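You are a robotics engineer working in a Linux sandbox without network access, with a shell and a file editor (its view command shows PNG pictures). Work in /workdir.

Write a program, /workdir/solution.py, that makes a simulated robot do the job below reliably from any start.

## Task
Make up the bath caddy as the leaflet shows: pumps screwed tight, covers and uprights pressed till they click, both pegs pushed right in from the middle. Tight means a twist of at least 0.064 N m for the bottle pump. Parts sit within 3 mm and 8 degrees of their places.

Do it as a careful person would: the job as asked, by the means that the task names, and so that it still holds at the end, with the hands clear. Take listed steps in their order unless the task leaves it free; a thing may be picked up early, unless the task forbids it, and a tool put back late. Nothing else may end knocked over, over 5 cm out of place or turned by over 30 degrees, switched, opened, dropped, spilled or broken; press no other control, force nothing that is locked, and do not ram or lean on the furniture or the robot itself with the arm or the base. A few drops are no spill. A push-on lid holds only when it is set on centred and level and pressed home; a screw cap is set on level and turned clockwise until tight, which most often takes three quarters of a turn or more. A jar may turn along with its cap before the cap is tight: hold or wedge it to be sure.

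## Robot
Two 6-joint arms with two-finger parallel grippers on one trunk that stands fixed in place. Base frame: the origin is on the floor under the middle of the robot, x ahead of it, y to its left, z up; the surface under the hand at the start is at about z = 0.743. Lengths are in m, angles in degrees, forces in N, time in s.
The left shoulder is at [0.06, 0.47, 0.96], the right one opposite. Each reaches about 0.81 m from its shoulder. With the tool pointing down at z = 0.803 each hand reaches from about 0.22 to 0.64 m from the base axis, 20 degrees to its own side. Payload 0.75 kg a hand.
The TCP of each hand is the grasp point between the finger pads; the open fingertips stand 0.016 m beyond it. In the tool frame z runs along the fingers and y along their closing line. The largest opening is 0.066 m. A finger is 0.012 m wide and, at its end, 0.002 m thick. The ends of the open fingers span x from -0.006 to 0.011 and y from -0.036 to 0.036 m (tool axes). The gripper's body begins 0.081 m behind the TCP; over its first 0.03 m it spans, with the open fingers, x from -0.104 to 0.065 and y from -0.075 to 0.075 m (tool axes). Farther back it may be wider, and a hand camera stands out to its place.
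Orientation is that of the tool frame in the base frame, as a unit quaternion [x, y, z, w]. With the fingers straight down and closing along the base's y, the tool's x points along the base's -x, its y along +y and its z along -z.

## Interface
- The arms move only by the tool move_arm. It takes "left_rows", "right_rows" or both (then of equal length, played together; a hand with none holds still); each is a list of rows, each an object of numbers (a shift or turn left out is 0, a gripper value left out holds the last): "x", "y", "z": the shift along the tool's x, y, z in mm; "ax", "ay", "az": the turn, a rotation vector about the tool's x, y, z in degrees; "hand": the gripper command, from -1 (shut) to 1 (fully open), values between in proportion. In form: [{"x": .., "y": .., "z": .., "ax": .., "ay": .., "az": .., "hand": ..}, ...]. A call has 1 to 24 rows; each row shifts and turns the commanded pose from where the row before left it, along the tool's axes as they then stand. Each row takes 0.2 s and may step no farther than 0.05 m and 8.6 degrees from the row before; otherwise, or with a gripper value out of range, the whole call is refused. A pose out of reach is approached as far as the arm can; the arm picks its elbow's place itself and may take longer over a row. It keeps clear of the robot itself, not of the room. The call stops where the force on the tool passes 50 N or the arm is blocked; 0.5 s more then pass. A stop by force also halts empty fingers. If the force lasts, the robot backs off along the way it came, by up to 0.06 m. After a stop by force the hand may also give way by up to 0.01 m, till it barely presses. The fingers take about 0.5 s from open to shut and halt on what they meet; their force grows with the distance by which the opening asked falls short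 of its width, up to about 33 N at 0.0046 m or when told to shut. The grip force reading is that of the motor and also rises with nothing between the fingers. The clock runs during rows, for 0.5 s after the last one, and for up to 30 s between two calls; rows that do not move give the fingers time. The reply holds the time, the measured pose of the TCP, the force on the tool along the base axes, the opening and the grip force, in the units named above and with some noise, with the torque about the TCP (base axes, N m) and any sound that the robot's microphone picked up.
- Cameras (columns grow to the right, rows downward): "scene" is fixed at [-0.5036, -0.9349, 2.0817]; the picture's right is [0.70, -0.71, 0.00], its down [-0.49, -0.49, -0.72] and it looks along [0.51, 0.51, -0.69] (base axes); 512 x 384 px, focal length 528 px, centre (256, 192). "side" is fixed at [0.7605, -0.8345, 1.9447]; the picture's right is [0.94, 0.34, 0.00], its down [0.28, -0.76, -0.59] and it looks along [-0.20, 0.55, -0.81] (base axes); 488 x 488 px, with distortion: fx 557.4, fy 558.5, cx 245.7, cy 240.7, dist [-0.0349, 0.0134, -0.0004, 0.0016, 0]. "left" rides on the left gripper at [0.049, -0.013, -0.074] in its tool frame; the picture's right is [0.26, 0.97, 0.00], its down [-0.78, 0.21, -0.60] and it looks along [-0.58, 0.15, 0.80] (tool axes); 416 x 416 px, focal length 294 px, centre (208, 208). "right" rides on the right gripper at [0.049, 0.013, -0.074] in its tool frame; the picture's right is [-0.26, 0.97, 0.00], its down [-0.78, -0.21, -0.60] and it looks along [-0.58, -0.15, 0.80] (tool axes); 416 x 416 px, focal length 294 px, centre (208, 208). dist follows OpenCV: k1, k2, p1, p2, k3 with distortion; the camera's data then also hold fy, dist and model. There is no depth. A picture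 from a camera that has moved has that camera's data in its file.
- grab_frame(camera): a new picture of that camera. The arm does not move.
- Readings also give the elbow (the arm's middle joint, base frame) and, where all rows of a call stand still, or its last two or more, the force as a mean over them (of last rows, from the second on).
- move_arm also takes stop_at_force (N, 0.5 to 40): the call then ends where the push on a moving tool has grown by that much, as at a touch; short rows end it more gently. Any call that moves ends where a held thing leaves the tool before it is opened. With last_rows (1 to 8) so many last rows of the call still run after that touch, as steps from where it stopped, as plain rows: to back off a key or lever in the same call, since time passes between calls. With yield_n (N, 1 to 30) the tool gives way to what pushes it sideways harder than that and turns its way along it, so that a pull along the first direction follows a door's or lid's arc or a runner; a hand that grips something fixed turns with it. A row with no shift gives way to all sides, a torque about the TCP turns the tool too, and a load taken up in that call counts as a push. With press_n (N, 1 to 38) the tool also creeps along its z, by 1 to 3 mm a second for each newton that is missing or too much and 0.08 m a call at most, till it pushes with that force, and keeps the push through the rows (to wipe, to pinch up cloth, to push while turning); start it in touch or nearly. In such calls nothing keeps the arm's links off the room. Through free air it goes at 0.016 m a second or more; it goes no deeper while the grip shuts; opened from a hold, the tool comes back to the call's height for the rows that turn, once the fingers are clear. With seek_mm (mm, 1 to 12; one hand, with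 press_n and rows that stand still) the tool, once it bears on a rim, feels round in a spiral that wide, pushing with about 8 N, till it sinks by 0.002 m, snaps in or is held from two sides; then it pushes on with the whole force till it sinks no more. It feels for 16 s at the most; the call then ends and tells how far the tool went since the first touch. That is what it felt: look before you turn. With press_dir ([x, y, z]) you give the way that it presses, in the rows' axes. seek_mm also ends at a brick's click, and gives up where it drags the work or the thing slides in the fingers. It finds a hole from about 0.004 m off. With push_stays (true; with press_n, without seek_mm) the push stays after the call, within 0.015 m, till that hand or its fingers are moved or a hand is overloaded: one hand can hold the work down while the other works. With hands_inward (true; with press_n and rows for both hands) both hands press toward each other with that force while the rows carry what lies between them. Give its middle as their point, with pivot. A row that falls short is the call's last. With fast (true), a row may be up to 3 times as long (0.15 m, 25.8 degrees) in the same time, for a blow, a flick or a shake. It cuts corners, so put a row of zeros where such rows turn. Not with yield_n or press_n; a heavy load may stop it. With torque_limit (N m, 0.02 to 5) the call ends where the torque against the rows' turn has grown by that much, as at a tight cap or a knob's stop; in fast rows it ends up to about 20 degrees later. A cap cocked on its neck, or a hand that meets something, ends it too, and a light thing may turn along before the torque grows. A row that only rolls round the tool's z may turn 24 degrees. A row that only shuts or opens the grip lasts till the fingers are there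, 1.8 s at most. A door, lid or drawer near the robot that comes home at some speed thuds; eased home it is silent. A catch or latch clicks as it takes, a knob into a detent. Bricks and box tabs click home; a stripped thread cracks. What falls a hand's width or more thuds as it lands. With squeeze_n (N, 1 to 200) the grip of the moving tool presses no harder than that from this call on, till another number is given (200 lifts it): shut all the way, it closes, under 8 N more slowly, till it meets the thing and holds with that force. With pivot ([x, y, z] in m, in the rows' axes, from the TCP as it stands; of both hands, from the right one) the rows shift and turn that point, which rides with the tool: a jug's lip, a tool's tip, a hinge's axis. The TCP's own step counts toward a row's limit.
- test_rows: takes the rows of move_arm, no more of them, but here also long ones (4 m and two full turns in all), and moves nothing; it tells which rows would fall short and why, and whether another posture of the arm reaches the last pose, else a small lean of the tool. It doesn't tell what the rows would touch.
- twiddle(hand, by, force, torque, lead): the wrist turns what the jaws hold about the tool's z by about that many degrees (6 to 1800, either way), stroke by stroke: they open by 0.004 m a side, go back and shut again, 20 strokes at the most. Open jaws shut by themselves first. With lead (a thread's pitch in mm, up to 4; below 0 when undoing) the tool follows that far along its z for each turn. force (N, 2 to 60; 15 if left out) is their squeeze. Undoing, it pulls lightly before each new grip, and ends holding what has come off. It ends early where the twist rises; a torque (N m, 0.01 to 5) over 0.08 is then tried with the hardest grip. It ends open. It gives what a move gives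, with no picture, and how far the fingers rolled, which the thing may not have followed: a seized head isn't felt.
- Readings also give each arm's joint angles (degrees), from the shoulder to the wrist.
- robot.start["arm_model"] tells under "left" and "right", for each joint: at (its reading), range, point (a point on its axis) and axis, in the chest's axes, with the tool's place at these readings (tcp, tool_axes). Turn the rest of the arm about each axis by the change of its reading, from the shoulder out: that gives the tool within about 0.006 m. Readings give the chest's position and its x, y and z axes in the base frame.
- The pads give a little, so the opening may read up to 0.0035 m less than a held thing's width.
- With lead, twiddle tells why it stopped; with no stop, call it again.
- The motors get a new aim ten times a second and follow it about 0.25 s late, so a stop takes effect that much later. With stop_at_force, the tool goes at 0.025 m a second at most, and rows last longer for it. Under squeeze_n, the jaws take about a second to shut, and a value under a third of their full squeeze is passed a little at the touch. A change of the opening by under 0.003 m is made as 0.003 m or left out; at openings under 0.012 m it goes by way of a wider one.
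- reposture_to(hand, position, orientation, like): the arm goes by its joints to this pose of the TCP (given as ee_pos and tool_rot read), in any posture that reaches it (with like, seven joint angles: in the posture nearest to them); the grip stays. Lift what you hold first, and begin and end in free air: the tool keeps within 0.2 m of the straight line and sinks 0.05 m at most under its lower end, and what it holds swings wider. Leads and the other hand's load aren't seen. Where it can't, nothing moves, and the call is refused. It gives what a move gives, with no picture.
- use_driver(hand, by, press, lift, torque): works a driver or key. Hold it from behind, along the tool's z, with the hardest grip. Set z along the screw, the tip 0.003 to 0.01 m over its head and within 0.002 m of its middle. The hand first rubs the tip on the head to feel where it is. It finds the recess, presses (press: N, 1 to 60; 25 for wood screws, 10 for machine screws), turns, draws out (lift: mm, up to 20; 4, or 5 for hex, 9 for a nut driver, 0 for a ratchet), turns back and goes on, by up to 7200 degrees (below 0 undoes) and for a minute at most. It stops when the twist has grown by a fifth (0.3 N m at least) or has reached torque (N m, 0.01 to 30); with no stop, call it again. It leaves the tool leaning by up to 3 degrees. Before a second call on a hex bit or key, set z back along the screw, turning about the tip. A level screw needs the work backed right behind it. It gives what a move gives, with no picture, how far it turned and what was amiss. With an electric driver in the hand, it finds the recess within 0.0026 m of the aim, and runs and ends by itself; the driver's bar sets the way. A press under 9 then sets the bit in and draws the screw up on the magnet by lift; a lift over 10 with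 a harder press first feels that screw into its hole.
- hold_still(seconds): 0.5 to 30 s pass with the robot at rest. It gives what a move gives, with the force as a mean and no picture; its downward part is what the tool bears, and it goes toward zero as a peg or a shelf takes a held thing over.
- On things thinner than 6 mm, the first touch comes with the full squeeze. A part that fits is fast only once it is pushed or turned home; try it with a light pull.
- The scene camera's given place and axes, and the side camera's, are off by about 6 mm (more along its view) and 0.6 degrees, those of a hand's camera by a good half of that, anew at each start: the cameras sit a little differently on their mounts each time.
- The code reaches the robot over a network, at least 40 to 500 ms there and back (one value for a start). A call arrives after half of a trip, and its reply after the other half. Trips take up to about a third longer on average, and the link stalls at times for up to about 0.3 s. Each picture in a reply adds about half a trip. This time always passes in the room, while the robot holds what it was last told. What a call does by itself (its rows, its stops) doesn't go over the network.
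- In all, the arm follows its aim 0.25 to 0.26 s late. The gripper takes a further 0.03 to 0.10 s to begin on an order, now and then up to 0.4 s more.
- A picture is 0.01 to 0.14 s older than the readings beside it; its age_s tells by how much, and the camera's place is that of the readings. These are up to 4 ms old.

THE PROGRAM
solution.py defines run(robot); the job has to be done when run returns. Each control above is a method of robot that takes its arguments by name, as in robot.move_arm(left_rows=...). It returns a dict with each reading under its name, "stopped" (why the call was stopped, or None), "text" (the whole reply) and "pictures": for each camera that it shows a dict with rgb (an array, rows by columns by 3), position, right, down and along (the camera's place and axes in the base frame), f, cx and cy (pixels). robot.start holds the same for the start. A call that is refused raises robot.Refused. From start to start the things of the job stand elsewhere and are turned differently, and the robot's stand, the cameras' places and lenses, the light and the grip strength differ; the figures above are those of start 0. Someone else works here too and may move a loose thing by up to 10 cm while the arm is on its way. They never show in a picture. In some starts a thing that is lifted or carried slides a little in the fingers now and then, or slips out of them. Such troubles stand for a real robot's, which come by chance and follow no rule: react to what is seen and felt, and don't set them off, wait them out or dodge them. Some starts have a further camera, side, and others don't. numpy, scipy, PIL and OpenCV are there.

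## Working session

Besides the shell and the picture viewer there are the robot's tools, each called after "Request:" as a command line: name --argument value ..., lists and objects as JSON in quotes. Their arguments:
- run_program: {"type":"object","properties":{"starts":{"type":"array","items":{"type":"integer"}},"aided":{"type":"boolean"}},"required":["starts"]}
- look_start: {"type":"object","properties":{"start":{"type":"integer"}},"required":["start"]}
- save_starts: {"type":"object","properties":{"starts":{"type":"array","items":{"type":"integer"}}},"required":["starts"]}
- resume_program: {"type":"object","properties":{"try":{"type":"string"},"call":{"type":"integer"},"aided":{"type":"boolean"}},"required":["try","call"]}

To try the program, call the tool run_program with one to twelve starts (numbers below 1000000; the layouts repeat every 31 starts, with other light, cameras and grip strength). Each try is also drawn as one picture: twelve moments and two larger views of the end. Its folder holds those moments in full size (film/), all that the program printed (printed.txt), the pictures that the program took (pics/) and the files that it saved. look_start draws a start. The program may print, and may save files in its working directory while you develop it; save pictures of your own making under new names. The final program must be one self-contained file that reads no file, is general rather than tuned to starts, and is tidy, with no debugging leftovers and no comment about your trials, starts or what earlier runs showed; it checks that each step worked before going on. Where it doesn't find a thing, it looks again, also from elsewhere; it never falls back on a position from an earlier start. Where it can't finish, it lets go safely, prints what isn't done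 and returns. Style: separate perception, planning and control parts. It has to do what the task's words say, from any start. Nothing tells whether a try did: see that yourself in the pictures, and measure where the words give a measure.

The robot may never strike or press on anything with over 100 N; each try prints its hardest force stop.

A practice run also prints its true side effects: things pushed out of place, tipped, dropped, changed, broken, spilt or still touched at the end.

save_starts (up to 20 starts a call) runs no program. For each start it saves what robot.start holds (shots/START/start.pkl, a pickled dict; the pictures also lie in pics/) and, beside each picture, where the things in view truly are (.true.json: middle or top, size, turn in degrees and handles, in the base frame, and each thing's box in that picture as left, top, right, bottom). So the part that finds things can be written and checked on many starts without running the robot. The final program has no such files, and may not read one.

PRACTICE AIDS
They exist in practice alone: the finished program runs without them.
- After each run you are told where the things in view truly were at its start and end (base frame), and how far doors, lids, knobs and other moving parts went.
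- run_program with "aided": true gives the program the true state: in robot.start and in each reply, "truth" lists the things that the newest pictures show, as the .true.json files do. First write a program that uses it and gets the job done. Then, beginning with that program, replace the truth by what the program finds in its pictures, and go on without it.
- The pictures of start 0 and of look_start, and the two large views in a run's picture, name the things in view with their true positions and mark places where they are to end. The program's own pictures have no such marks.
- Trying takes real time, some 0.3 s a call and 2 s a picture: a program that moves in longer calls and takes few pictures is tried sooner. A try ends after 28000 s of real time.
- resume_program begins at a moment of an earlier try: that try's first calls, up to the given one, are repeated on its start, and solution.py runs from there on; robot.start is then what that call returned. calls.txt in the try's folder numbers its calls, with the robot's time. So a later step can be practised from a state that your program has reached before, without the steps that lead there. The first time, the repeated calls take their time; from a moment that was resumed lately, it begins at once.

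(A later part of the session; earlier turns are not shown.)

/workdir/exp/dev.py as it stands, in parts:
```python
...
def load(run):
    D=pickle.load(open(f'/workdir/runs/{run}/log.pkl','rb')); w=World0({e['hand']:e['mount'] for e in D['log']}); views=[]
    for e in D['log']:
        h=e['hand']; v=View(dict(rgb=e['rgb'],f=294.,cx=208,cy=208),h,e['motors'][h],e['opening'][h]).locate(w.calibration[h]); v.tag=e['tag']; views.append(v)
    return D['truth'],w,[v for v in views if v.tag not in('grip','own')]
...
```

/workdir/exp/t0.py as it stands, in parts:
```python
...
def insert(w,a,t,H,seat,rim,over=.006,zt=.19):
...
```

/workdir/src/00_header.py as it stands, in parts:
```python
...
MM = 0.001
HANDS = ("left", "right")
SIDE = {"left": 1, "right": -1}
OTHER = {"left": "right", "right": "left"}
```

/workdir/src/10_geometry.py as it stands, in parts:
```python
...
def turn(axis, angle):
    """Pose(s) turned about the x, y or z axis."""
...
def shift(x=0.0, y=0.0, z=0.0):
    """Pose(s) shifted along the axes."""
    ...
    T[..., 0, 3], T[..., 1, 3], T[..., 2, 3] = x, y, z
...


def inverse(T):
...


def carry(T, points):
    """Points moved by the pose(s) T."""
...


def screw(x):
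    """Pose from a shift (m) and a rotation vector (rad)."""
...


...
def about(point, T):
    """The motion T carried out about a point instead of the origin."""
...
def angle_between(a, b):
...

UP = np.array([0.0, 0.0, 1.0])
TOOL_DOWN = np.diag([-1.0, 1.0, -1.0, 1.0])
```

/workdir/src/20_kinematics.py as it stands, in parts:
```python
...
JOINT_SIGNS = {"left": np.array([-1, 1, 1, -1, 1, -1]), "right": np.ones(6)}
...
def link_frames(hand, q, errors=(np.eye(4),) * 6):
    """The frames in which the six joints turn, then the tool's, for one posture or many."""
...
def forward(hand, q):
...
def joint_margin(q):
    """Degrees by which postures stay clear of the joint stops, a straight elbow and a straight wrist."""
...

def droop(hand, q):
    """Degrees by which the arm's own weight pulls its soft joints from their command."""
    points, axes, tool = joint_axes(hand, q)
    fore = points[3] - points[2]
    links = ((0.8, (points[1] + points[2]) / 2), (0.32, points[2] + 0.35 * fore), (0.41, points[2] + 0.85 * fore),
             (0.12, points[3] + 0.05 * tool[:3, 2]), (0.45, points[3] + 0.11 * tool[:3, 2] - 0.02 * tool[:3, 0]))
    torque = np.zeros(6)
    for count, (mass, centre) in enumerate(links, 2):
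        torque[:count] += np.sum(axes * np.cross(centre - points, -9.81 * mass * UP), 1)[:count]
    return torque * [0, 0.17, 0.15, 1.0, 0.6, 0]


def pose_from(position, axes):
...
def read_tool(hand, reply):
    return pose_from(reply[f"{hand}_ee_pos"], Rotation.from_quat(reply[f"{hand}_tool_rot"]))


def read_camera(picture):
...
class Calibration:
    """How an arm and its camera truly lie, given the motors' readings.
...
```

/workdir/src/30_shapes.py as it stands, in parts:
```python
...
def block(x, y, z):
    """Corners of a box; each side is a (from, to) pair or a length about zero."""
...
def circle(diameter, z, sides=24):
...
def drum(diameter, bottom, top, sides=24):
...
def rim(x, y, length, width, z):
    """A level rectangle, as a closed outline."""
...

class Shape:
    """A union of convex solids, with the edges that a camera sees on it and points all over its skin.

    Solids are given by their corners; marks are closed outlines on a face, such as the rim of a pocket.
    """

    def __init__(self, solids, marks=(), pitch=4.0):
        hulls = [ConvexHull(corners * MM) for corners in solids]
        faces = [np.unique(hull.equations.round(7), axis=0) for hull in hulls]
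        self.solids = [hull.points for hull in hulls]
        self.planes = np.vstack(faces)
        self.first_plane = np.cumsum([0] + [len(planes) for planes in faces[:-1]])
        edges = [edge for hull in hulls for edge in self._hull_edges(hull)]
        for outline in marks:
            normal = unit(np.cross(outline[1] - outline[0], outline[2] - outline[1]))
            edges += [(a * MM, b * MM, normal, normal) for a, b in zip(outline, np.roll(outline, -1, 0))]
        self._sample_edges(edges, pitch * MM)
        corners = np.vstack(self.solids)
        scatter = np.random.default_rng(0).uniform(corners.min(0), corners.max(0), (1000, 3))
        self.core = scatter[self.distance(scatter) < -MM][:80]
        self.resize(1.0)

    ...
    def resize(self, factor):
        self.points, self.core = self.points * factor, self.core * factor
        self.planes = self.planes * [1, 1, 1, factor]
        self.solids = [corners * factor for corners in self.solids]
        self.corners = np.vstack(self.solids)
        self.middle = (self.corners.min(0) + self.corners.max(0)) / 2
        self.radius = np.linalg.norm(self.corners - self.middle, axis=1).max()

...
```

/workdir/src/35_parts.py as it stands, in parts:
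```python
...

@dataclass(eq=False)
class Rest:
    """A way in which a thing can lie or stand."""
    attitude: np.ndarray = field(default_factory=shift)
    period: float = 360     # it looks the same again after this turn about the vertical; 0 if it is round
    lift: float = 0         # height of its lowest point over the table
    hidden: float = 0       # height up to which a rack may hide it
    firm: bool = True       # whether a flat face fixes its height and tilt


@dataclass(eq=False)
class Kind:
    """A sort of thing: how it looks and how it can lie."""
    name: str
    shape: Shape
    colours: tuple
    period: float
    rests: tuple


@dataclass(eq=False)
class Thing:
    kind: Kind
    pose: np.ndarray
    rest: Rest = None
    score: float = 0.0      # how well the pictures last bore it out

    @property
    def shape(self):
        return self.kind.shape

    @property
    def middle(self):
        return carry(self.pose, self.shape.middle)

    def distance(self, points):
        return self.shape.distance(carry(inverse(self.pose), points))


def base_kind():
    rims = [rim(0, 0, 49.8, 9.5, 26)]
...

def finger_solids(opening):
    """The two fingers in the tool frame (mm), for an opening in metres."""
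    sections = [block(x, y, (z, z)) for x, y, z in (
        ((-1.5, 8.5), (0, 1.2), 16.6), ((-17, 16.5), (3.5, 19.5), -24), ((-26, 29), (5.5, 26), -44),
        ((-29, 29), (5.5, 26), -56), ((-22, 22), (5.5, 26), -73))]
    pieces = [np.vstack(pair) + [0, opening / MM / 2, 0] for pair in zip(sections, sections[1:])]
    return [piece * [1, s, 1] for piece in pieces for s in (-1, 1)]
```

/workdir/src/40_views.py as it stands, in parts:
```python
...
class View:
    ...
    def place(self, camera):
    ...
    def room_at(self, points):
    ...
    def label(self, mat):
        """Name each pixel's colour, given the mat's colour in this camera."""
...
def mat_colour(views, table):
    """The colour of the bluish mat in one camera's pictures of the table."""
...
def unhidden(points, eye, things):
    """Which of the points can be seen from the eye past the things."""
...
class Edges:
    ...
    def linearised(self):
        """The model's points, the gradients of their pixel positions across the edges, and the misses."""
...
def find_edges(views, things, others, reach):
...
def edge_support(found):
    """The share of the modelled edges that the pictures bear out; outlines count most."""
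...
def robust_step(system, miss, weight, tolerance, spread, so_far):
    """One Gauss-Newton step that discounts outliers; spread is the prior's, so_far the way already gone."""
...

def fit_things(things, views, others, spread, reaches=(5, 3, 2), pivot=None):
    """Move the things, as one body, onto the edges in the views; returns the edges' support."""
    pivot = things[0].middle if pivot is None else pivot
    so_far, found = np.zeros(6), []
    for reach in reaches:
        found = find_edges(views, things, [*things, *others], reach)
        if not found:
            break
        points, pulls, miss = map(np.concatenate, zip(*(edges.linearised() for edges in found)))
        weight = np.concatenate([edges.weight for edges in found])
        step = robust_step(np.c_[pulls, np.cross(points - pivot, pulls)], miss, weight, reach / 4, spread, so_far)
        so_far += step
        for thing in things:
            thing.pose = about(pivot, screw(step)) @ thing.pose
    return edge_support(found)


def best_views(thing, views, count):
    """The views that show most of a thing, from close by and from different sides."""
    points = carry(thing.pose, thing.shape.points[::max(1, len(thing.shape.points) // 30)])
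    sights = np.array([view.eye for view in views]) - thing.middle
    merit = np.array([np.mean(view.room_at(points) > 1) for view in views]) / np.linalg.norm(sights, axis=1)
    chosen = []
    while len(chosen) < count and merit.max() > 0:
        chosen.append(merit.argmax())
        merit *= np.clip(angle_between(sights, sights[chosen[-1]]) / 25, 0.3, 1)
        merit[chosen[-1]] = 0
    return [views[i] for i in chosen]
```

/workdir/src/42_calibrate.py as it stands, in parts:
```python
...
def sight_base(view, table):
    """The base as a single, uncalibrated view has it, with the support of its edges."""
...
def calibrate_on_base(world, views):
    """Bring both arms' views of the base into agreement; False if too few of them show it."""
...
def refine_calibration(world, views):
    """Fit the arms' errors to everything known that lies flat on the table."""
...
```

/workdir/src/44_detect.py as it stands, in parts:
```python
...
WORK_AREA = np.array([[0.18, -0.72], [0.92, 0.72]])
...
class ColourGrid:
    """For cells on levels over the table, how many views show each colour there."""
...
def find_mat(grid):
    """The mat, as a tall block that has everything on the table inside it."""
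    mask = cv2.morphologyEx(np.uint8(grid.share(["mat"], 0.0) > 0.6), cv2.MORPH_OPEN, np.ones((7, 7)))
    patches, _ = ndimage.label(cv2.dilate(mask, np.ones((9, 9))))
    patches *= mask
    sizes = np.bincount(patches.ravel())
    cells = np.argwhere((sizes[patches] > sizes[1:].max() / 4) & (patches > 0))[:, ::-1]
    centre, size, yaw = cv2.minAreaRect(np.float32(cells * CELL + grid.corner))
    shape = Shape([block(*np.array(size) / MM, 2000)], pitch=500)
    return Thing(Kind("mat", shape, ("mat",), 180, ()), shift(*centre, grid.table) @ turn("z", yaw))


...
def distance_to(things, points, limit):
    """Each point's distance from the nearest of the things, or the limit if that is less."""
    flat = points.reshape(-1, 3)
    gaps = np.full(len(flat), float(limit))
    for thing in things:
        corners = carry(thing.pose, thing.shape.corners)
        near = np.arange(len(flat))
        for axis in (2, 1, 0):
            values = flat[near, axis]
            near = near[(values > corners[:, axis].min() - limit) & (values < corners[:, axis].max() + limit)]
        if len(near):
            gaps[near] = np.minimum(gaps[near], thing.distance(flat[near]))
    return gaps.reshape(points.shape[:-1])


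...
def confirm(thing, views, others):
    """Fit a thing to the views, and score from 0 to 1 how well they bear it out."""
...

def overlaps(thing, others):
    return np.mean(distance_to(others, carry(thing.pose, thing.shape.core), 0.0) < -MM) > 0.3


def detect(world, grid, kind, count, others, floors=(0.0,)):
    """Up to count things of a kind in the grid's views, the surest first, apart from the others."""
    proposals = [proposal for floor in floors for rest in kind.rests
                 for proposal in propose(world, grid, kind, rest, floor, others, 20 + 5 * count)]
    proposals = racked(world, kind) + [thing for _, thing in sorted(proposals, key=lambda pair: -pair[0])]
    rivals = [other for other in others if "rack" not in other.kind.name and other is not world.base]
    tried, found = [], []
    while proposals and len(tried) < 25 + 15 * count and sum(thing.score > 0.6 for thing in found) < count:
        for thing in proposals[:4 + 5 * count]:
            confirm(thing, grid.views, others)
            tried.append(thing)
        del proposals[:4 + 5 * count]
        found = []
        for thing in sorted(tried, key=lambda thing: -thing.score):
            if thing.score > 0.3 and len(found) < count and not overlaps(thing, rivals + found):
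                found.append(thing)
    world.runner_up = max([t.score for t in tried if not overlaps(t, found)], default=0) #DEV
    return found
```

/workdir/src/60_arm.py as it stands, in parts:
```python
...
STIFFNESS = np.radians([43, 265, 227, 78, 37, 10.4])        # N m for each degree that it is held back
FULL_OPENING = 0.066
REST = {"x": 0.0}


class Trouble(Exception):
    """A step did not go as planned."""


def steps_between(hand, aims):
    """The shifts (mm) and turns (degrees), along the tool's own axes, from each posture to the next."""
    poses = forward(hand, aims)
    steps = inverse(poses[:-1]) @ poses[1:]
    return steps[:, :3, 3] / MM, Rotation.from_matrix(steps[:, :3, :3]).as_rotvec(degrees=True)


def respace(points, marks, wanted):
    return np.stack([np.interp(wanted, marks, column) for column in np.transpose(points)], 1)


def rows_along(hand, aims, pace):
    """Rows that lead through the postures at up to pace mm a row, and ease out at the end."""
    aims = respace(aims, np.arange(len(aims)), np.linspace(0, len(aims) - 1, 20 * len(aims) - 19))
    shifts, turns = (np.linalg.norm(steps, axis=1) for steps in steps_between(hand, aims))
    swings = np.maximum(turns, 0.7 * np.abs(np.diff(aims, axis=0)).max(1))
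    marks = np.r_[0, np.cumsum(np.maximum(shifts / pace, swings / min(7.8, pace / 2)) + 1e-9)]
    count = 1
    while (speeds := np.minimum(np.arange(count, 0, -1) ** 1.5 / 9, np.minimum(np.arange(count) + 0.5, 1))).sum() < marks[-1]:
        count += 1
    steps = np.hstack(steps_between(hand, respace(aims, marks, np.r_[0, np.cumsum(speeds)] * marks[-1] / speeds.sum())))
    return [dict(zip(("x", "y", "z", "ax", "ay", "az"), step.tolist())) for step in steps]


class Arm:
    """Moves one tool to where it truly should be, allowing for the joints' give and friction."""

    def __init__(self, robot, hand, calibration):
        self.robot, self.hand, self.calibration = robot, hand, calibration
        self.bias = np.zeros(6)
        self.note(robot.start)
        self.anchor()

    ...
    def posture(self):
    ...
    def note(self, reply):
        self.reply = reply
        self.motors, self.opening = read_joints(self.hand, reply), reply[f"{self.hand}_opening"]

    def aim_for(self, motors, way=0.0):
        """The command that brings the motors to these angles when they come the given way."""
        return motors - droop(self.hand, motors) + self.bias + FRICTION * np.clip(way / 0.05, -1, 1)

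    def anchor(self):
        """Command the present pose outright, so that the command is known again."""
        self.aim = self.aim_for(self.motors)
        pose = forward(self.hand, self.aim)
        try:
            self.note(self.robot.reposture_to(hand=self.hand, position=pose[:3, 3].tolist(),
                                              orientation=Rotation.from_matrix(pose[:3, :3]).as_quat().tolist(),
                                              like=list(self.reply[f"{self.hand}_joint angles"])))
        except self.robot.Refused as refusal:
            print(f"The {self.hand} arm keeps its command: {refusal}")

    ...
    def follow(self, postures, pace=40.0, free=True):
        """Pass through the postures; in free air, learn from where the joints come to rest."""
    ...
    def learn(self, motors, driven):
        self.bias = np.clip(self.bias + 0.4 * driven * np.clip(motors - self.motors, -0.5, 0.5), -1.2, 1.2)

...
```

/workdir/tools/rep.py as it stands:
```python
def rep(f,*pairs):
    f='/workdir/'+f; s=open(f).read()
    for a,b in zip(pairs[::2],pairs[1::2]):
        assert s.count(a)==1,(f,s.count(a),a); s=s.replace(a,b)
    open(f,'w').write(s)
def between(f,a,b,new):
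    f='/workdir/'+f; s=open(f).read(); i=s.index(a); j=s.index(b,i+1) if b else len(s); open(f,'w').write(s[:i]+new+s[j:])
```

View /workdir/tmp/m.png

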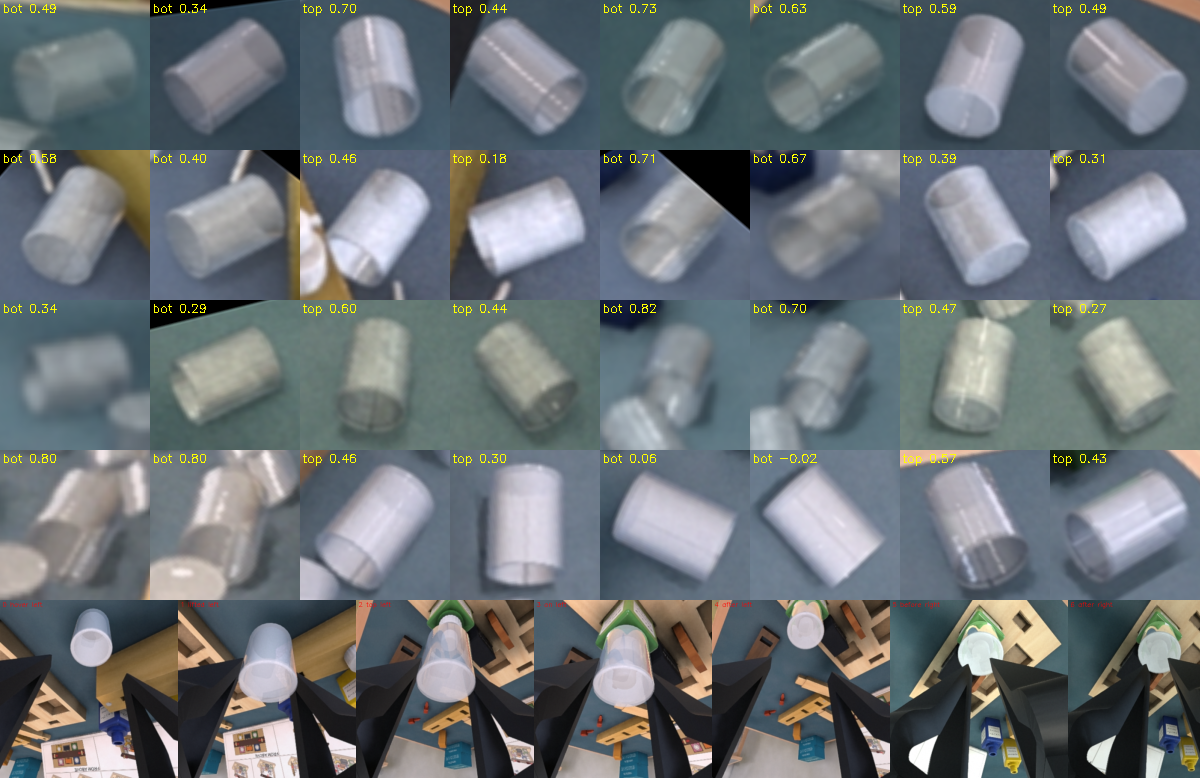

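```bash
cd /workdir && export OMP_NUM_THREADS=1 && PYTHONPATH=tools python3 - <<'E'
from rep import *
rep('src/10_geometry.py','''UP = np.array(''','''def respace(points, marks, wanted):
    """Points at the wanted marks along a polyline whose corners lie at the given marks."""
    return np.stack([np.interp(wanted, marks, column) for column in np.transpose(points)], 1)


UP = np.array(''')
rep('src/20_kinematics.py','''def droop(hand, q):''','''def steps_between(hand, postures):
    """The shifts (mm) and turns (degrees), along the tool's own axes, from each posture to the next."""
    poses = forward(hand, postures)
    steps = inverse(poses[:-1]) @ poses[1:]
    return steps[:, :3, 3] / MM, Rotation.from_matrix(steps[:, :3, :3]).as_rotvec(degrees=True)


def measure_path(hand, postures, stride, twist):
    """A path's postures, close together, and how far along each is in steps of stride mm or twist degrees."""
    count = len(postures)
    postures = respace(postures, np.arange(count), np.linspace(0, count - 1, (count - 1) * (60 // count + 2) + 1))
    shifts, turns = (np.linalg.norm(steps, axis=1) for steps in steps_between(hand, postures))
    swings = np.maximum(turns, 0.7 * np.abs(np.diff(postures, axis=0)).max(1))
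    return postures, np.r_[0, np.cumsum(np.maximum(shifts / stride, swings / twist) + 1e-9)]


def droop(hand, q):''')
between('src/60_arm.py','def steps_between','class Arm','''def rows_along(hand, aims, pace):
    """Rows that lead through the postures at up to pace mm a row, easing in and out."""
    aims, marks = measure_path(hand, aims, pace, min(7.8, pace / 2))
    for count in itertools.count(1):
        speeds = np.minimum(np.arange(count, 0, -1) ** 1.5 / 7, np.minimum(np.arange(count) + 0.5, 1))
        if speeds.sum() >= marks[-1]:
            break
    aims = respace(aims, marks, np.r_[0, np.cumsum(speeds)] * marks[-1] / speeds.sum())
    return [dict(zip(("x", "y", "z", "ax", "ay", "az"), step.tolist())) for step in np.hstack(steps_between(hand, aims))]


''')
rep('src/30_shapes.py','''class Shape:''','''def skin(solids, pitch):
    """Points all over the faces of convex solids, about pitch apart and with the corners among them."""
    points = list(solids)
    for corners in solids:
        for a, b, c in corners[ConvexHull(corners).simplices]:
            n = 1 + int(2 * np.linalg.norm([a - b, b - c, c - a], axis=1).max() / pitch)
            points.append([a + (b - a) * i / n + (c - a) * j / n for i in range(n + 1) for j in range(n + 1 - i)])
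    points, kept = np.vstack(points), []
    while len(points):
        kept.append(points[0])
        points = points[np.linalg.norm(points - points[0], axis=1) > 0.8 * pitch]
    return np.array(kept) * MM


class Shape:''','''        self.resize(1.0)''','''        self.skin = skin(solids, max(6.0, np.ptp(corners, axis=0).max() / MM / 18))
        self.resize(1.0)''','''self.points, self.core = self.points * factor, self.core * factor''','''self.points, self.core, self.skin = self.points * factor, self.core * factor, self.skin * factor''')
between('src/35_parts.py','@dataclass(eq=False)\nclass Kind','def finger_solids','''@dataclass(eq=False)
class Pinch:
    """A place where the fingers can take a thing."""
    point: tuple
    axis: str               # the thing's axis along which the fingers close
    width: float
    cost: float = 0.0


@dataclass(eq=False)
class Kind:
    """A sort of thing: how it looks, how it can lie and how it is held."""
    name: str
    shape: Shape
    colours: tuple
    period: float           # it is the same again after this turn about its z; 0 if it is round
    rests: tuple
    pinches: tuple = ()
    squeeze: float = 200


@dataclass(eq=False)
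class Thing:
    kind: Kind
    pose: np.ndarray
    rest: Rest = None
    score: float = 0.0      # how well the pictures last bore it out

    @property
    def shape(self):
        return self.kind.shape

    @property
    def middle(self):
        return carry(self.pose, self.shape.middle)

    @property
    def corners(self):
        return carry(self.pose, self.shape.corners)

    def distance(self, points):
        return self.shape.distance(carry(inverse(self.pose), points))


def solid(name, corners, pose=np.eye(4)):
    """A thing that is known by its outline alone."""
    return Thing(Kind(name, Shape([corners], pitch=500), (), 360, ()), pose)


def base_kind():
    rims = [rim(0, 0, 49.8, 9.5, 26)]
    for s in (-1, 1):
        rims += [rim(108 * s, 0, 13, 27, 26), rim(0, 38 * s, 51.8, 29.7, 26)]
        rims += [rim(62 * s, 38 * t, 43.8, 43.8, 26) for t in (-1, 1)]
    shape = Shape([block(256.3, 140.3, (0, 28))], rims, 6)
    return Kind("base", shape, ("wood",), 180, (Rest(period=180),), (Pinch((0, 0, 19), "y", 46.3),))


def pump_rack_kind():
    holes = [rim(x, 0, 9.5, 9.5, 66) for _, x in SLOTS["pump rack"]]
    shape = Shape([block(250.5, 36.2, (0, 66))], holes, 6)
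    return Kind("pump rack", shape, ("wood", "brown", "orange"), 180, (Rest(period=180),))


def token_rack_kind():
    slots = [rim(-85, 0, 14.5, 28.4, 25.5), rim(-20, 0, 14.5, 28.4, 25.5), rim(65, 0, 52, 12.4, 25.5)]
    shape = Shape([block(230.3, 52.2, (0, 25.7))], slots, 6)
    return Kind("token rack", shape, ("wood", "brown", "orange"), 360, (Rest(),))


def leaflet_kind():
    board = np.vstack([block((0, 12), 435, (0, 0.1)), block((163, 164), 435, (285, 285.1))])
    colours = ("white", "wood", "brown", "orange", "black")
    return Kind("leaflet", Shape([board], pitch=10), colours, 360, (Rest(),))


def token_kind():
    shape = Shape([np.vstack([block(48, 8, (0, 58)), block(2, 8, (58, 69.7))])], pitch=3)
    rests = (Rest(period=180, lift=4, hidden=28, firm=False), Rest(turn("x", 90)))
    pinches = (Pinch((0, 0, 52), "y", 8), Pinch((0, 0, 44), "x", 48, 1.0))
    return Kind("token", shape, ("orange", "yellow", "brown", "red", "wood"), 180, rests, pinches)


def soap_kind(colour):
    rests = (Rest(period=180), Rest(turn("x", 90), 180), Rest(turn("y", 90), 180))
    pinches = (Pinch((0, 0, 44), "y", 28), Pinch((0, 0, 44), "x", 49.8, 0.4))
    return Kind(f"{colour} soap", Shape([block(49.8, 28, (0, 59.4))]), (colour,), 180, rests, pinches, 18)


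def bottle_kind(colour):
    shape = Shape([block(41, 41, (0, 65.7)), drum(31.5, 65.7, 73.7), drum(18.4, 73.7, 87.8)], [circle(12.2, 87.8)])
    pinches = (Pinch((0, 0, 52), "y", 42),)
    return Kind(f"{colour} bottle", shape, (colour,), 90, (Rest(period=90), Rest(turn("x", 90))), pinches, 18)


def pump_kind():
    shape = Shape([drum(4.2, 0, 59), drum(26.4, 59, 76.2), drum(8.2, 76.2, 83), drum(16, 83, 97.2)], pitch=3)
    rests = (Rest(period=0, lift=6.5, hidden=66, firm=False), Rest(turn("y", 91), firm=False),
             Rest(turn("y", 104), firm=False))
    return Kind("pump", shape, ("white",), 0, rests, (Pinch((0, 0, 68.5), "y", 26),), 18)


def cover_kind():
    rests = (Rest(period=0), Rest(turn("y", 90), 180))
    pinches = (Pinch((0, 0, 36), "y", 38.2), Pinch((0, 0, 24), "y", 38.2, 0.4))
    return Kind("cover", Shape([drum(38.6, 0, 50.4)]), ("white",), 0, rests, pinches, 11)


def upright_kind():
    hole = [np.c_[np.full(4, 5.8 * s), rim(0, 163.6, 9.5, 9.3, 0)[::s, :2]] for s in (-1, 1)]
    shape = Shape([block(11.7, 26.1, (0, 22)), block(15.8, 34.2, (22, 147)), block(11.6, 24.2, (147, 176.5))], hole, 3)
    rests = (Rest(turn("y", 90)), Rest(period=180, hidden=28, firm=False), Rest(turn("x", 90)))
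    pinches = (Pinch((0, 0, 115), "y", 34), Pinch((0, 0, 137), "y", 34, 0.3), Pinch((0, 0, 90), "y", 34, 0.2),
               Pinch((0, 0, 50), "y", 34, 1.5), Pinch((0, 0, 130), "x", 16))
    return Kind("upright", shape, ("wood",), 180, rests, pinches)


def handle_kind():
    slots = [rim(108 * s, 0, 13.4, 25.2, 11.8) for s in (-1, 1)]
    pinches = tuple(Pinch((x, 0, 6.5), "y", 38, abs(x) / 30) for x in (0, -25, 25))
    return Kind("handle", Shape([block(260, 38, (0, 11.8))], slots, 5), ("brown",), 180, (Rest(period=180),), pinches)


def peg_kind():
    shank = np.vstack([block((0, 18.3), 8.1, (0, 8)), block((18.3, 24.9), 4.1, (0, 4))])
    shape = Shape([block((-21.8, 0), 13.9, (0, 16.2)), shank], pitch=2)
    rests = (Rest(), Rest(turn("x", 90)), Rest(turn("x", -90)), Rest(turn("x", 180)))
    return Kind("peg", shape, ("red",), 360, rests, (Pinch((-14, 0, 11), "y", 14), Pinch((-12, 0, 8), "z", 16.2)))


SLOTS = {"pump rack": [("pump", 65.2 * i) for i in (-1.5, -0.5, 0.5, 1.5)],
         "token rack": [("upright", -85), ("upright", -20), ("token", 65)]}
KINDS = {kind.name: kind for kind in (
    base_kind(), leaflet_kind(), pump_rack_kind(), token_rack_kind(), handle_kind(),
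    *map(bottle_kind, ("yellow", "green", "pink", "blue")), *map(soap_kind, ("black", "orange")),
    upright_kind(), token_kind(), peg_kind(), cover_kind(), pump_kind())}
COUNT = {"upright": 2, "peg": 2, "pump": 4, "cover": 4}


''')
rep('src/44_detect.py','''    shape = Shape([block(*np.array(size) / MM, 2000)], pitch=500)
    return Thing(Kind("mat", shape, ("mat",), 180, ()), shift(*centre, grid.table) @ turn("z", yaw))''','''    return solid("mat", block(*np.array(size) / MM, 2000), shift(*centre, grid.table) @ turn("z", yaw))''',
'corners = carry(thing.pose, thing.shape.corners)\n        near','corners = thing.corners\n        near',
'''def overlaps(thing, others):''','''def better_way_round(thing, views, others):
    """The thing, or the same turned end for end if the views bear that out better."""
    turned = Thing(thing.kind, about(thing.middle, turn("z", 180)) @ thing.pose, thing.rest)
    return turned if thing.rest.period == 360 and confirm(turned, views, others) > thing.score else thing


def overlaps(thing, others):''','''#DEV
    return found''','''#DEV
    return [better_way_round(thing, grid.views, others) for thing in found]''')
between('src/40_views.py','def fit_things','def best_views','''def fit_things(things, views, others, spread, reaches=(5, 3, 2), frame=None):
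    """Move the things, as one body, onto the edges in the views; returns the edges' support.

    The spread holds along and about the axes of the frame, by default an upright one in the first thing's middle.
    """
    frame = shift(*things[0].middle) if frame is None else frame
    so_far, found = np.zeros(6), []
    for reach in reaches:
        found = find_edges(views, things, [*things, *others], reach)
        if not found:
            break
        points, pulls, miss = map(np.concatenate, zip(*(edges.linearised() for edges in found)))
        points, pulls = carry(inverse(frame), points), pulls @ frame[:3, :3]
        weight = np.concatenate([edges.weight for edges in found])
        step = robust_step(np.c_[pulls, np.cross(points, pulls)], miss, weight, reach / 4, spread, so_far)
        so_far += step
        for thing in things:
            thing.pose = frame @ screw(step) @ inverse(frame) @ thing.pose
    return edge_support(found)


''')
E
cat > src/50_paths.py <<'E'
# ======================================================================================================
# Planning: clearance, routes and viewpoints
# ======================================================================================================

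FULL_OPENING = 0.066
FINGER = skin(finger_solids(0.0)[1::2], 8)
GRIPPER_BODY = skin([block((-30, 27), 160, (-103, -67)), block((33, 73), 70, (-103, -61)),
                     block((-109, -30), 52, (-135, -80)), block(70, 80, (-225, -103))], 22)
AMPLE = 0.02


def gripper_points(opening):
    finger = FINGER + [0, opening / 2, 0]
    return np.vstack([finger, finger * [1, -1, 1], GRIPPER_BODY])


def clearance(world, hand, postures, points, obstacles):
    """For each posture, how far the forearm and points that ride with the tool stay from the obstacles.

    The table's height is known so well that a millimetre over it counts for five.
    """
    frames = link_frames(hand, postures)
    points = carry(frames[-1], points)
    gaps = np.minimum(distance_to(obstacles, points, AMPLE), 5 * (points[..., 2] - world.table)).min(-1)
    forearm = np.linspace(frames[2][..., :3, 3], frames[3][..., :3, 3], 8, axis=-2)
    return np.minimum(gaps, np.minimum(distance_to(obstacles, forearm, 0.07), forearm[..., 2] - world.table).min(-1) - 0.05)


def raised(hand, q, points, height, fold):
    """The posture with the elbow folded further and the shoulder lifted till the points clear the height."""
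    q = q + np.array([0, -0.5, 1, 0, 0, 0]) * np.clip(150 - q[2], 0, fold)
    while q[1] > -60 and carry(forward(hand, q), points)[:, 2].min() < height:
        q = q - [0, 2, 0, 0, 0, 0]
    return q


def rounded(hand, corners):
    """Evenly spaced postures through the corners, with the bends smoothed."""
    postures, marks = measure_path(hand, np.array(corners), 15, 5)
    postures = respace(postures, marks, np.linspace(0, marks[-1], int(marks[-1]) + 3))
    for _ in range(3):
        postures[1:-1] = (postures[:-2] + postures[1:-1] + postures[2:]) / 3
    return postures


def shortfall(world, hand, path, points, obstacles):
    """By how much a path comes nearer to the obstacles than it need, given how near its ends are."""
    gaps = clearance(world, hand, path, points, obstacles)
    ramp = np.arange(len(path)) * 0.003 - 0.003
    return np.max(np.minimum(np.minimum(gaps[0] + ramp, gaps[-1] + ramp[::-1]), 0.9 * AMPLE) - gaps)


def plan_route(world, hand, start, goal, points, obstacles):
    """Postures from start to goal, as low as they can pass clear of the obstacles."""
    routes = []
    for height, fold in ((0, 0), (0.10, 0), (0.15, 0), (0.22, 0), (0.15, 25), (0.22, 25), (0.28, 0), (0.15, 50),
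                         (0.22, 50), (0.28, 30), (0.34, 50), (0.28, 75)):
        ends = [raised(hand, q, points, world.table + height, fold) for q in (start, goal)]
        path = rounded(hand, [start, *ends, goal])
        routes.append((shortfall(world, hand, path, points, obstacles), path))
        if routes[-1][0] <= 0:
            break
    lack, path = min(routes, key=lambda route: route[0])
    if lack > AMPLE:
        raise Trouble(f"the {hand} arm has no clear way")
    return path


def lookouts(world, hand, targets, distances, points, obstacles):
    """A few hundred clear postures whose cameras aim at the targets from the given range of distances."""
    rng, count = world.rng, 6000
    cameras = (shift(*targets[rng.integers(len(targets), size=count)].T) @ turn("z", rng.uniform(0, 360, count))
               @ turn("y", rng.uniform(25, 90, count)) @ shift(-rng.uniform(*distances, count)) @ turn("y", 90)
               @ turn("z", rng.uniform(0, 360, count)) @ turn("x", -14))
    postures = posture(hand, cameras @ inverse(world.calibration[hand].mount))
    postures = postures[(joint_margin(postures) > 6) & (postures[:, 1] > -35) & (np.abs(postures[:, 3]) < 100)][:900]
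    return postures[clearance(world, hand, postures, points[::2], obstacles) > 0.9 * AMPLE][:400]


def sight_lines(world, hand, postures, targets):
    """For each posture and target, the line to the camera, and whether it shows between the open fingers."""
    cameras = forward(hand, postures) @ world.calibration[hand].mount
    local = carry(inverse(cameras), targets)
    across, down = np.abs(local[..., 0]) / np.abs(local[..., 2]), local[..., 1] / np.abs(local[..., 2])
    seen = (local[..., 2] > 0) & (across < 0.66) & (np.abs(down) < 0.66) & ((down < -0.3) | (across < 0.25))
    return cameras[:, None, :3, 3] - targets, seen


def plan_views(world, hand, postures, targets, count, start, variety=0.0):
    """Some of the postures, in a short tour, that show all the targets from several sides.

    With variety, postures unlike those already chosen are preferred; without it, those near the start.
    """
    lines, seen = sight_lines(world, hand, postures, targets)
    for row, line in zip(seen, lines):
        row[row] = unhidden(targets[row], targets[0] + line[0], world.fixtures)
    gains = seen / np.linalg.norm(lines, axis=-1)
    appeal = np.ones(len(postures)) if variety else 1 / (400 + np.linalg.norm(postures - start, axis=1))
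    chosen = []
    for _ in range(min(count, len(postures))):
        best = np.argmax(gains.sum(1) * appeal)
        chosen.append(postures[best])
        gains *= np.where(seen[best], np.clip(angle_between(lines, lines[best]) / 60, 0.15, 0.6), 1)
        appeal *= np.clip(np.linalg.norm((postures - postures[best]) / [60, 60, 60, 60, 60, 120], axis=1), 0, 1) ** variety
    return short_tour(start, chosen)


def short_tour(start, postures):
    def length(tour):
        return np.linalg.norm(np.diff([start, *tour], axis=0) * [2, 2, 1.5, 1, 1, 1], axis=1).sum()

    tour = sorted(postures, key=lambda q: q[5])
    for i, j in list(itertools.combinations(range(len(tour) + 1), 2)) * 4:
        tour = min(tour, tour[:i] + tour[i:j][::-1] + tour[j:], key=length)
    return tour
E
cat > src/48_world.py <<'E'
# ======================================================================================================
# Perception: what is known of the scene
# ======================================================================================================

class World:
    """The table, the things on it, the kit's size and the arms' errors."""

    def __init__(self, start):
        self.calibration = {
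            hand: Calibration(hand, inverse(read_tool(hand, start)) @ read_camera(start["pictures"][hand]))
            for hand in HANDS}
        self.table, self.scale = 0.743, 1.0
        self.base = self.mat = None
        self.things, self.mat_colours = [], {}
        self.rng = np.random.default_rng(0)

    @property
    def fixtures(self):
        return [thing for thing in self.things if not thing.kind.pinches]

    def named(self, name):
        return [thing for thing in self.things if thing.kind.name == name]

    def others(self, *things):
        return [thing for thing in self.things if thing not in things]

    def lacking(self, kind):
        return COUNT.get(kind.name, 1) - len(self.named(kind.name))

    def rescale(self, rise, factor):
        self.table += rise
        self.scale *= factor
        for kind in KINDS.values():
            kind.shape.resize(factor)
        for thing in self.things:
            thing.pose = shift(z=rise) @ thing.pose

    def ground(self, pitch):
        """Points all over the table, as far as it is known."""
        points = np.array([(x, y, self.table) for x in np.arange(0.24, 0.86, pitch) for y in np.arange(-0.66, 0.67, pitch)])
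        return points[self.mat.distance(points) < 0] if self.mat else points

    def take_stock(self, views):
        """Calibrate the arms on the views of the whole table, and find everything in them."""
        refine_calibration(self, views)
        for hand in HANDS:
            self.mat_colours[hand] = mat_colour([view for view in views if view.hand == hand], self.table)
        for view in views:
            view.label(self.mat_colours[view.hand])
        self.mat = find_mat(ColourGrid(views, self.table, self.things))
        self.find_lacking(views)
        refine_calibration(self, views)
        for thing in self.things:
            confirm(thing, views, self.others(thing))

    def find_lacking(self, views, area=WORK_AREA):
        """Look in the views for whatever belongs to the kit and has no known place."""
        grid = ColourGrid(views, self.table, self.things, area)
        for kind in filter(self.lacking, KINDS.values()):
            self.things += detect(self, grid, kind, self.lacking(kind), self.things)
            if kind.name in ("handle", "upright"):
                grid = ColourGrid(views, self.table, self.things, area)
E
PYTHONPATH=tools python3 - <<'E'
from rep import *
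rep('src/60_arm.py','FULL_OPENING = 0.066\n','','''class Trouble(Exception):
    """A step did not go as planned."""


''','','0.4 * driven * np.clip(motors - self.motors, -0.5, 0.5)','0.25 * driven * np.clip(motors - self.motors, -0.4, 0.4)','tries=5','tries=3')
rep('src/00_header.py','''"right": "left"}
''','''"right": "left"}


class Trouble(Exception):
    """A step did not go as planned."""
''')
E
cat > src/70_hands.py <<'E'
# ======================================================================================================
# Control: both arms among the things
# ======================================================================================================

PARKED = {hand: posture(hand, shift(0.29, 0.49 * SIDE[hand], 1.07) @ TOOL_DOWN) for hand in HANDS}
TRUNK = solid("trunk", block((-200, 130), 500, (0, 2000)))
UNEXPLORED = solid("unexplored", block((230, 1000), 1600, (0, 935)))
LEAFLET_ZONE = solid("leaflet zone", np.vstack([block((590, 1200), 800, (0, 740)), block((830, 1200), 800, (0, 1340))]))
GRIPPER_HULL = solid("gripper", block((-130, 95), 200, (-250, 40)))


class Workplace:
    """The two arms and the world: moving about and looking."""

    def __init__(self, robot, world):
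        self.world = world
        self.arms = {hand: Arm(robot, hand, world.calibration[hand]) for hand in HANDS}

    def obstacles(self, arm):
        world = self.world
        unknown = [UNEXPLORED] * (world.mat is None) + [LEAFLET_ZONE] * (not world.named("leaflet"))
        other = Thing(GRIPPER_HULL.kind, self.arms[OTHER[arm.hand]].tool)
        return world.others(arm.load) + unknown + [TRUNK, other]

    def travel(self, arm, goal):
        arm.follow(plan_route(self.world, arm.hand, arm.posture, goal, arm.outline(), self.obstacles(arm))[1:])

    def park(self, arm):
        if np.abs(arm.posture - PARKED[arm.hand]).max() > 5:
            self.travel(arm, PARKED[arm.hand])

    def take_turn(self, hand):
        """The arm of that hand, with the other one out of its way."""
        self.park(self.arms[OTHER[hand]])
        return self.arms[hand]

    def look(self, arm):
        view = arm.look()
        return view.label(self.world.mat_colours[arm.hand]) if self.world.mat_colours else view

    def look_round(self, arm, targets, count, distances, variety=0.0):
        """Views of the targets from several places."""
        postures = lookouts(self.world, arm.hand, targets, distances, arm.outline(), self.obstacles(arm))
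        views = []
        for q in plan_views(self.world, arm.hand, postures, targets, count, arm.posture, variety):
            self.travel(arm, q)
            views.append(self.look(arm))
        return views

    def look_over_half(self, hand, count):
        ground = self.world.ground(0.04) + 0.03 * UP
        return self.look_round(self.take_turn(hand), ground[ground[:, 1] * SIDE[hand] > 0], count, (0.24, 0.42), 0.1)

    def survey(self):
        """Look over the table, calibrate both arms on the base, and find the kit."""
        world = self.world
        views, close_ups = [], []
        for _ in range(3):
            for hand in HANDS:
                views += self.look_over_half(hand, 14)
                support, base = max((sight_base(view, world.table) for view in views), key=lambda pair: pair[0])
                corners = rim(0, 0, 0.2, 0.12, 0.028)
                targets = carry(base.pose if support > 0.5 else shift(0.48, 0, world.table), corners)
                close_ups += self.look_round(self.arms[hand], targets, 10, (0.26, 0.4), 1.0)
            if calibrate_on_base(world, close_ups):
                self.views = views + close_ups #DEV
                return world.take_stock(views + close_ups)
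        raise Trouble("the base is not to be seen")
E
PYTHONPATH=tools python3 - <<'E'
from rep import *
rep('src/60_arm.py','''        self.bias = np.zeros(6)
''','''        self.bias = np.zeros(6)
        self.load = self.load_pose = None       # the thing in the fingers, and its pose in the tool's frame
''','''reply[f"{self.hand}_opening"]
''','''reply[f"{self.hand}_opening"]
        if self.load:
            self.load.pose = self.tool @ self.load_pose

    def outline(self):
        """Points all over the gripper and its load, in the tool's frame."""
        points = gripper_points(self.opening)
        return np.vstack([points, carry(self.load_pose, self.load.shape.skin)]) if self.load else points
''')
E
cat > exp/fake.py <<'E'
# kinematic stand-in robot for dry runs of planning code
for f in sorted(glob.glob('/workdir/src/[5-8]*.py')): exec(compile(open(f).read(),f,'exec'))
class Fake:
    class Refused(Exception): pass
    def __init__(s):
        s.start=pickle.load(open('/workdir/shots/0/start.pkl','rb')); s.T={h:read_tool(h,s.start) for h in HANDS}; s.op={h:.066 for h in HANDS}; s.t=0
    def reply(s):
        r=dict(stopped=None,text='',time=s.t)
        for h in HANDS:
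            q=posture(h,s.T[h]); q=q+droop(h,q); T=forward(h,q); r[h+'_ee_pos']=T[:3,3]; r[h+'_tool_rot']=Rotation.from_matrix(T[:3,:3]).as_quat(); r[h+'_joint angles']=np.insert(q*JOINT_SIGNS[h],2,0); r[h+'_opening']=s.op[h]
        return r
    def reposture_to(s,hand,position,orientation,like): s.T[hand]=pose_from(position,Rotation.from_quat(orientation)); return s.reply()
    def move_arm(s,**k):
        for h in HANDS:
            for r in k.get(h+'_rows',[]):
                x=np.array([r.get(n,0) for n in('x','y','z','ax','ay','az')]); assert np.linalg.norm(x[:3])<50 and np.linalg.norm(x[3:])<8.6,x
                s.T[h]=s.T[h]@screw(np.r_[x[:3]*MM,np.radians(x[3:])]); s.t+=.2
        s.t+=.8; return s.reply()
    def grab_frame(s,camera): return s.start
E
cat > exp/dry.py <<'E'
exec(open('/workdir/exp/dev.py').read()); t0=time.time(); exec(open('/workdir/exp/fake.py').read())
print(len(FINGER),len(GRIPPER_BODY),{n:len(k.shape.skin) for n,k in KINDS.items()})
r=Fake(); w=World(r.start); wp=Workplace(r,w); V=[]
for h in HANDS:
    V+=wp.look_over_half(h,14); print(r.t,time.time()-t0)
    V+=wp.look_round(wp.arms[h],carry(shift(.5,0,.743),rim(0,0,.2,.12,.028)),10,(.26,.4),1.); print(r.t,time.time()-t0)
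print(np.array([v.motors for v in V[:24]]).round().astype(int).T)
P=np.array([[(x,y,.77) for y in np.arange(.66,-.67,-.04)] for x in np.arange(.86,.22,-.04)])
print(sum((v.room_at(P)>2)*1 for v in V))
E
time python3 exp/dry.py
```

```text
204 224 {'base': 559, 'leaflet': 365, 'pump rack': 317, 'token rack': 276, 'handle': 152, 'yellow bottle': 495, 'green bottle': 495, 'pink bottle': 495, 'blue bottle': 495, 'black soap': 398, 'orange soap': 398, 'upright': 202, 'token': 226, 'peg': 67, 'cover': 253, 'pump': 120}
59.00000000000021 1.7831313610076904
96.00000000000058 2.3077993392944336
154.79999999999978 3.0885772705078125
197.399999999998 3.6235241889953613
[[ -46  -13   -4  -37  -53  -23  -43  -46   18   61   53   23   89  131  -29  -37  -13  -51  -30  -23  -47  -48  -49  -35]
 [  29   28   -1   -4    3   24   14   46   25   45   11  -25    3    2    6   38   46   45   42   34   43   17   11  -16]
 [  63   54  110  100  108   84   89   35   70   52   92  116  137  156   93   51   36   37   50   69   41   82   89  127]
 [ -14   11  -41  -24   14   30   36    5   -3  -31  -11    9  -38   -1  -14   -1  -27  -19  -45  -52   -1   -6   -9  -30]
 [  85   67   41   82   98  106   60   92   59  101  106   75   72   85   71   63   98   91   78   46   60   59   71   49]
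 [-109 -160 -158  -19  -46   -1  150  147  119  150  104  142  132   93   87  101   52  -52 -132 -130 -140 -153  -27    7]]
[[ 9  9 10  9  9  8  9 10 10 10 10 12 13 13 14 12 12 13 14 14 14 12 12 13 15 15 14 12 12 12 12 10  8  7]
 [ 8 10 10 10  8  8  8 10 10 10 12 11 14 15 14 14 15 16 16 16 16 14 14 15 16 15 12 13 13 13 12  8  8  7]
 [ 9  9  9 10  9  8  9 10 11 11 12 12 15 13 14 17 19 19 21 19 17 16 19 16 18 15 15 12 12 12 10  9  7  7]
 [ 9  9  9  9 10 10 10 11 12 13 13 12 13 15 18 21 20 22 21 22 21 20 19 19 18 14 14 13 13 12 11  9  7  7]
 [ 8  9 10  9 10 11 13 13 13 13 14 15 17 18 20 22 23 25 22 23 24 21 18 18 16 13 14 13 12 12 11 10  7  6]
 [ 8  9  9  9 12 13 14 14 15 16 18 17 17 20 21 23 25 26 25 25 22 21 19 15 16 15 14 13 12 11 10 10  9  6]
 [10 10 10 10 10 13 15 16 15 15 16 18 17 21 24 28 25 26 25 21 22 21 17 16 18 14 16 14 13 12 12 10  8  8]
 [10 10  9 10 11 13 13 14 14 14 15 17 19 20 26 27 27 28 27 23 25 26 19 19 18 15 16 15 14 13 15 13 10  9]
 [ 7 10 10 11 12 13 14 14 11 11 14 18 18 20 24 26 29 28 25 27 24 25 25 20 21 17 17 15 15 14 15 13 13 10]
 [ 8  9  9 10 12 13 13 12 11 12 12 18 17 20 23 26 27 28 26 26 24 21 22 22 18 17 17 14 14 12 12 12 12 12]
 [ 9  8  9 11 13 11 11 11 11 13 16 19 20 21 23 26 29 28 26 26 22 21 22 19 20 18 16 16 15 13 11 12 12 10]
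 [ 9  9  9 11 12 13 12 12 13 12 13 13 18 21 22 23 27 28 27 27 24 20 19 19 16 17 14 14 16 14 13 11 10 10]
 [10 10 10 12 13 13 14 14 15 15 14 16 19 21 22 25 28 27 27 23 23 21 18 20 15 17 16 15 14 14 13 10 10 10]
 [ 8  8  8 11 12 13 14 15 15 15 14 17 19 18 22 23 24 23 21 22 21 18 16 16 17 16 12 13 14 13 13 11 10  9]
 [ 7  7  9 10 10 10 10 13 13 13 14 17 18 16 19 23 25 23 21 20 17 15 14 14 15 12 11 11 12 12 12 10  9  9]
 [ 7  7  9  9  9 10 10 10 11 11 11 12 13 14 16 17 19 20 20 15 13 12 12 10 10 12  7  7  8  9  8  8  7  7]]
real	0m5.235s
user	0m5.067s
sys	0m0.128s
```

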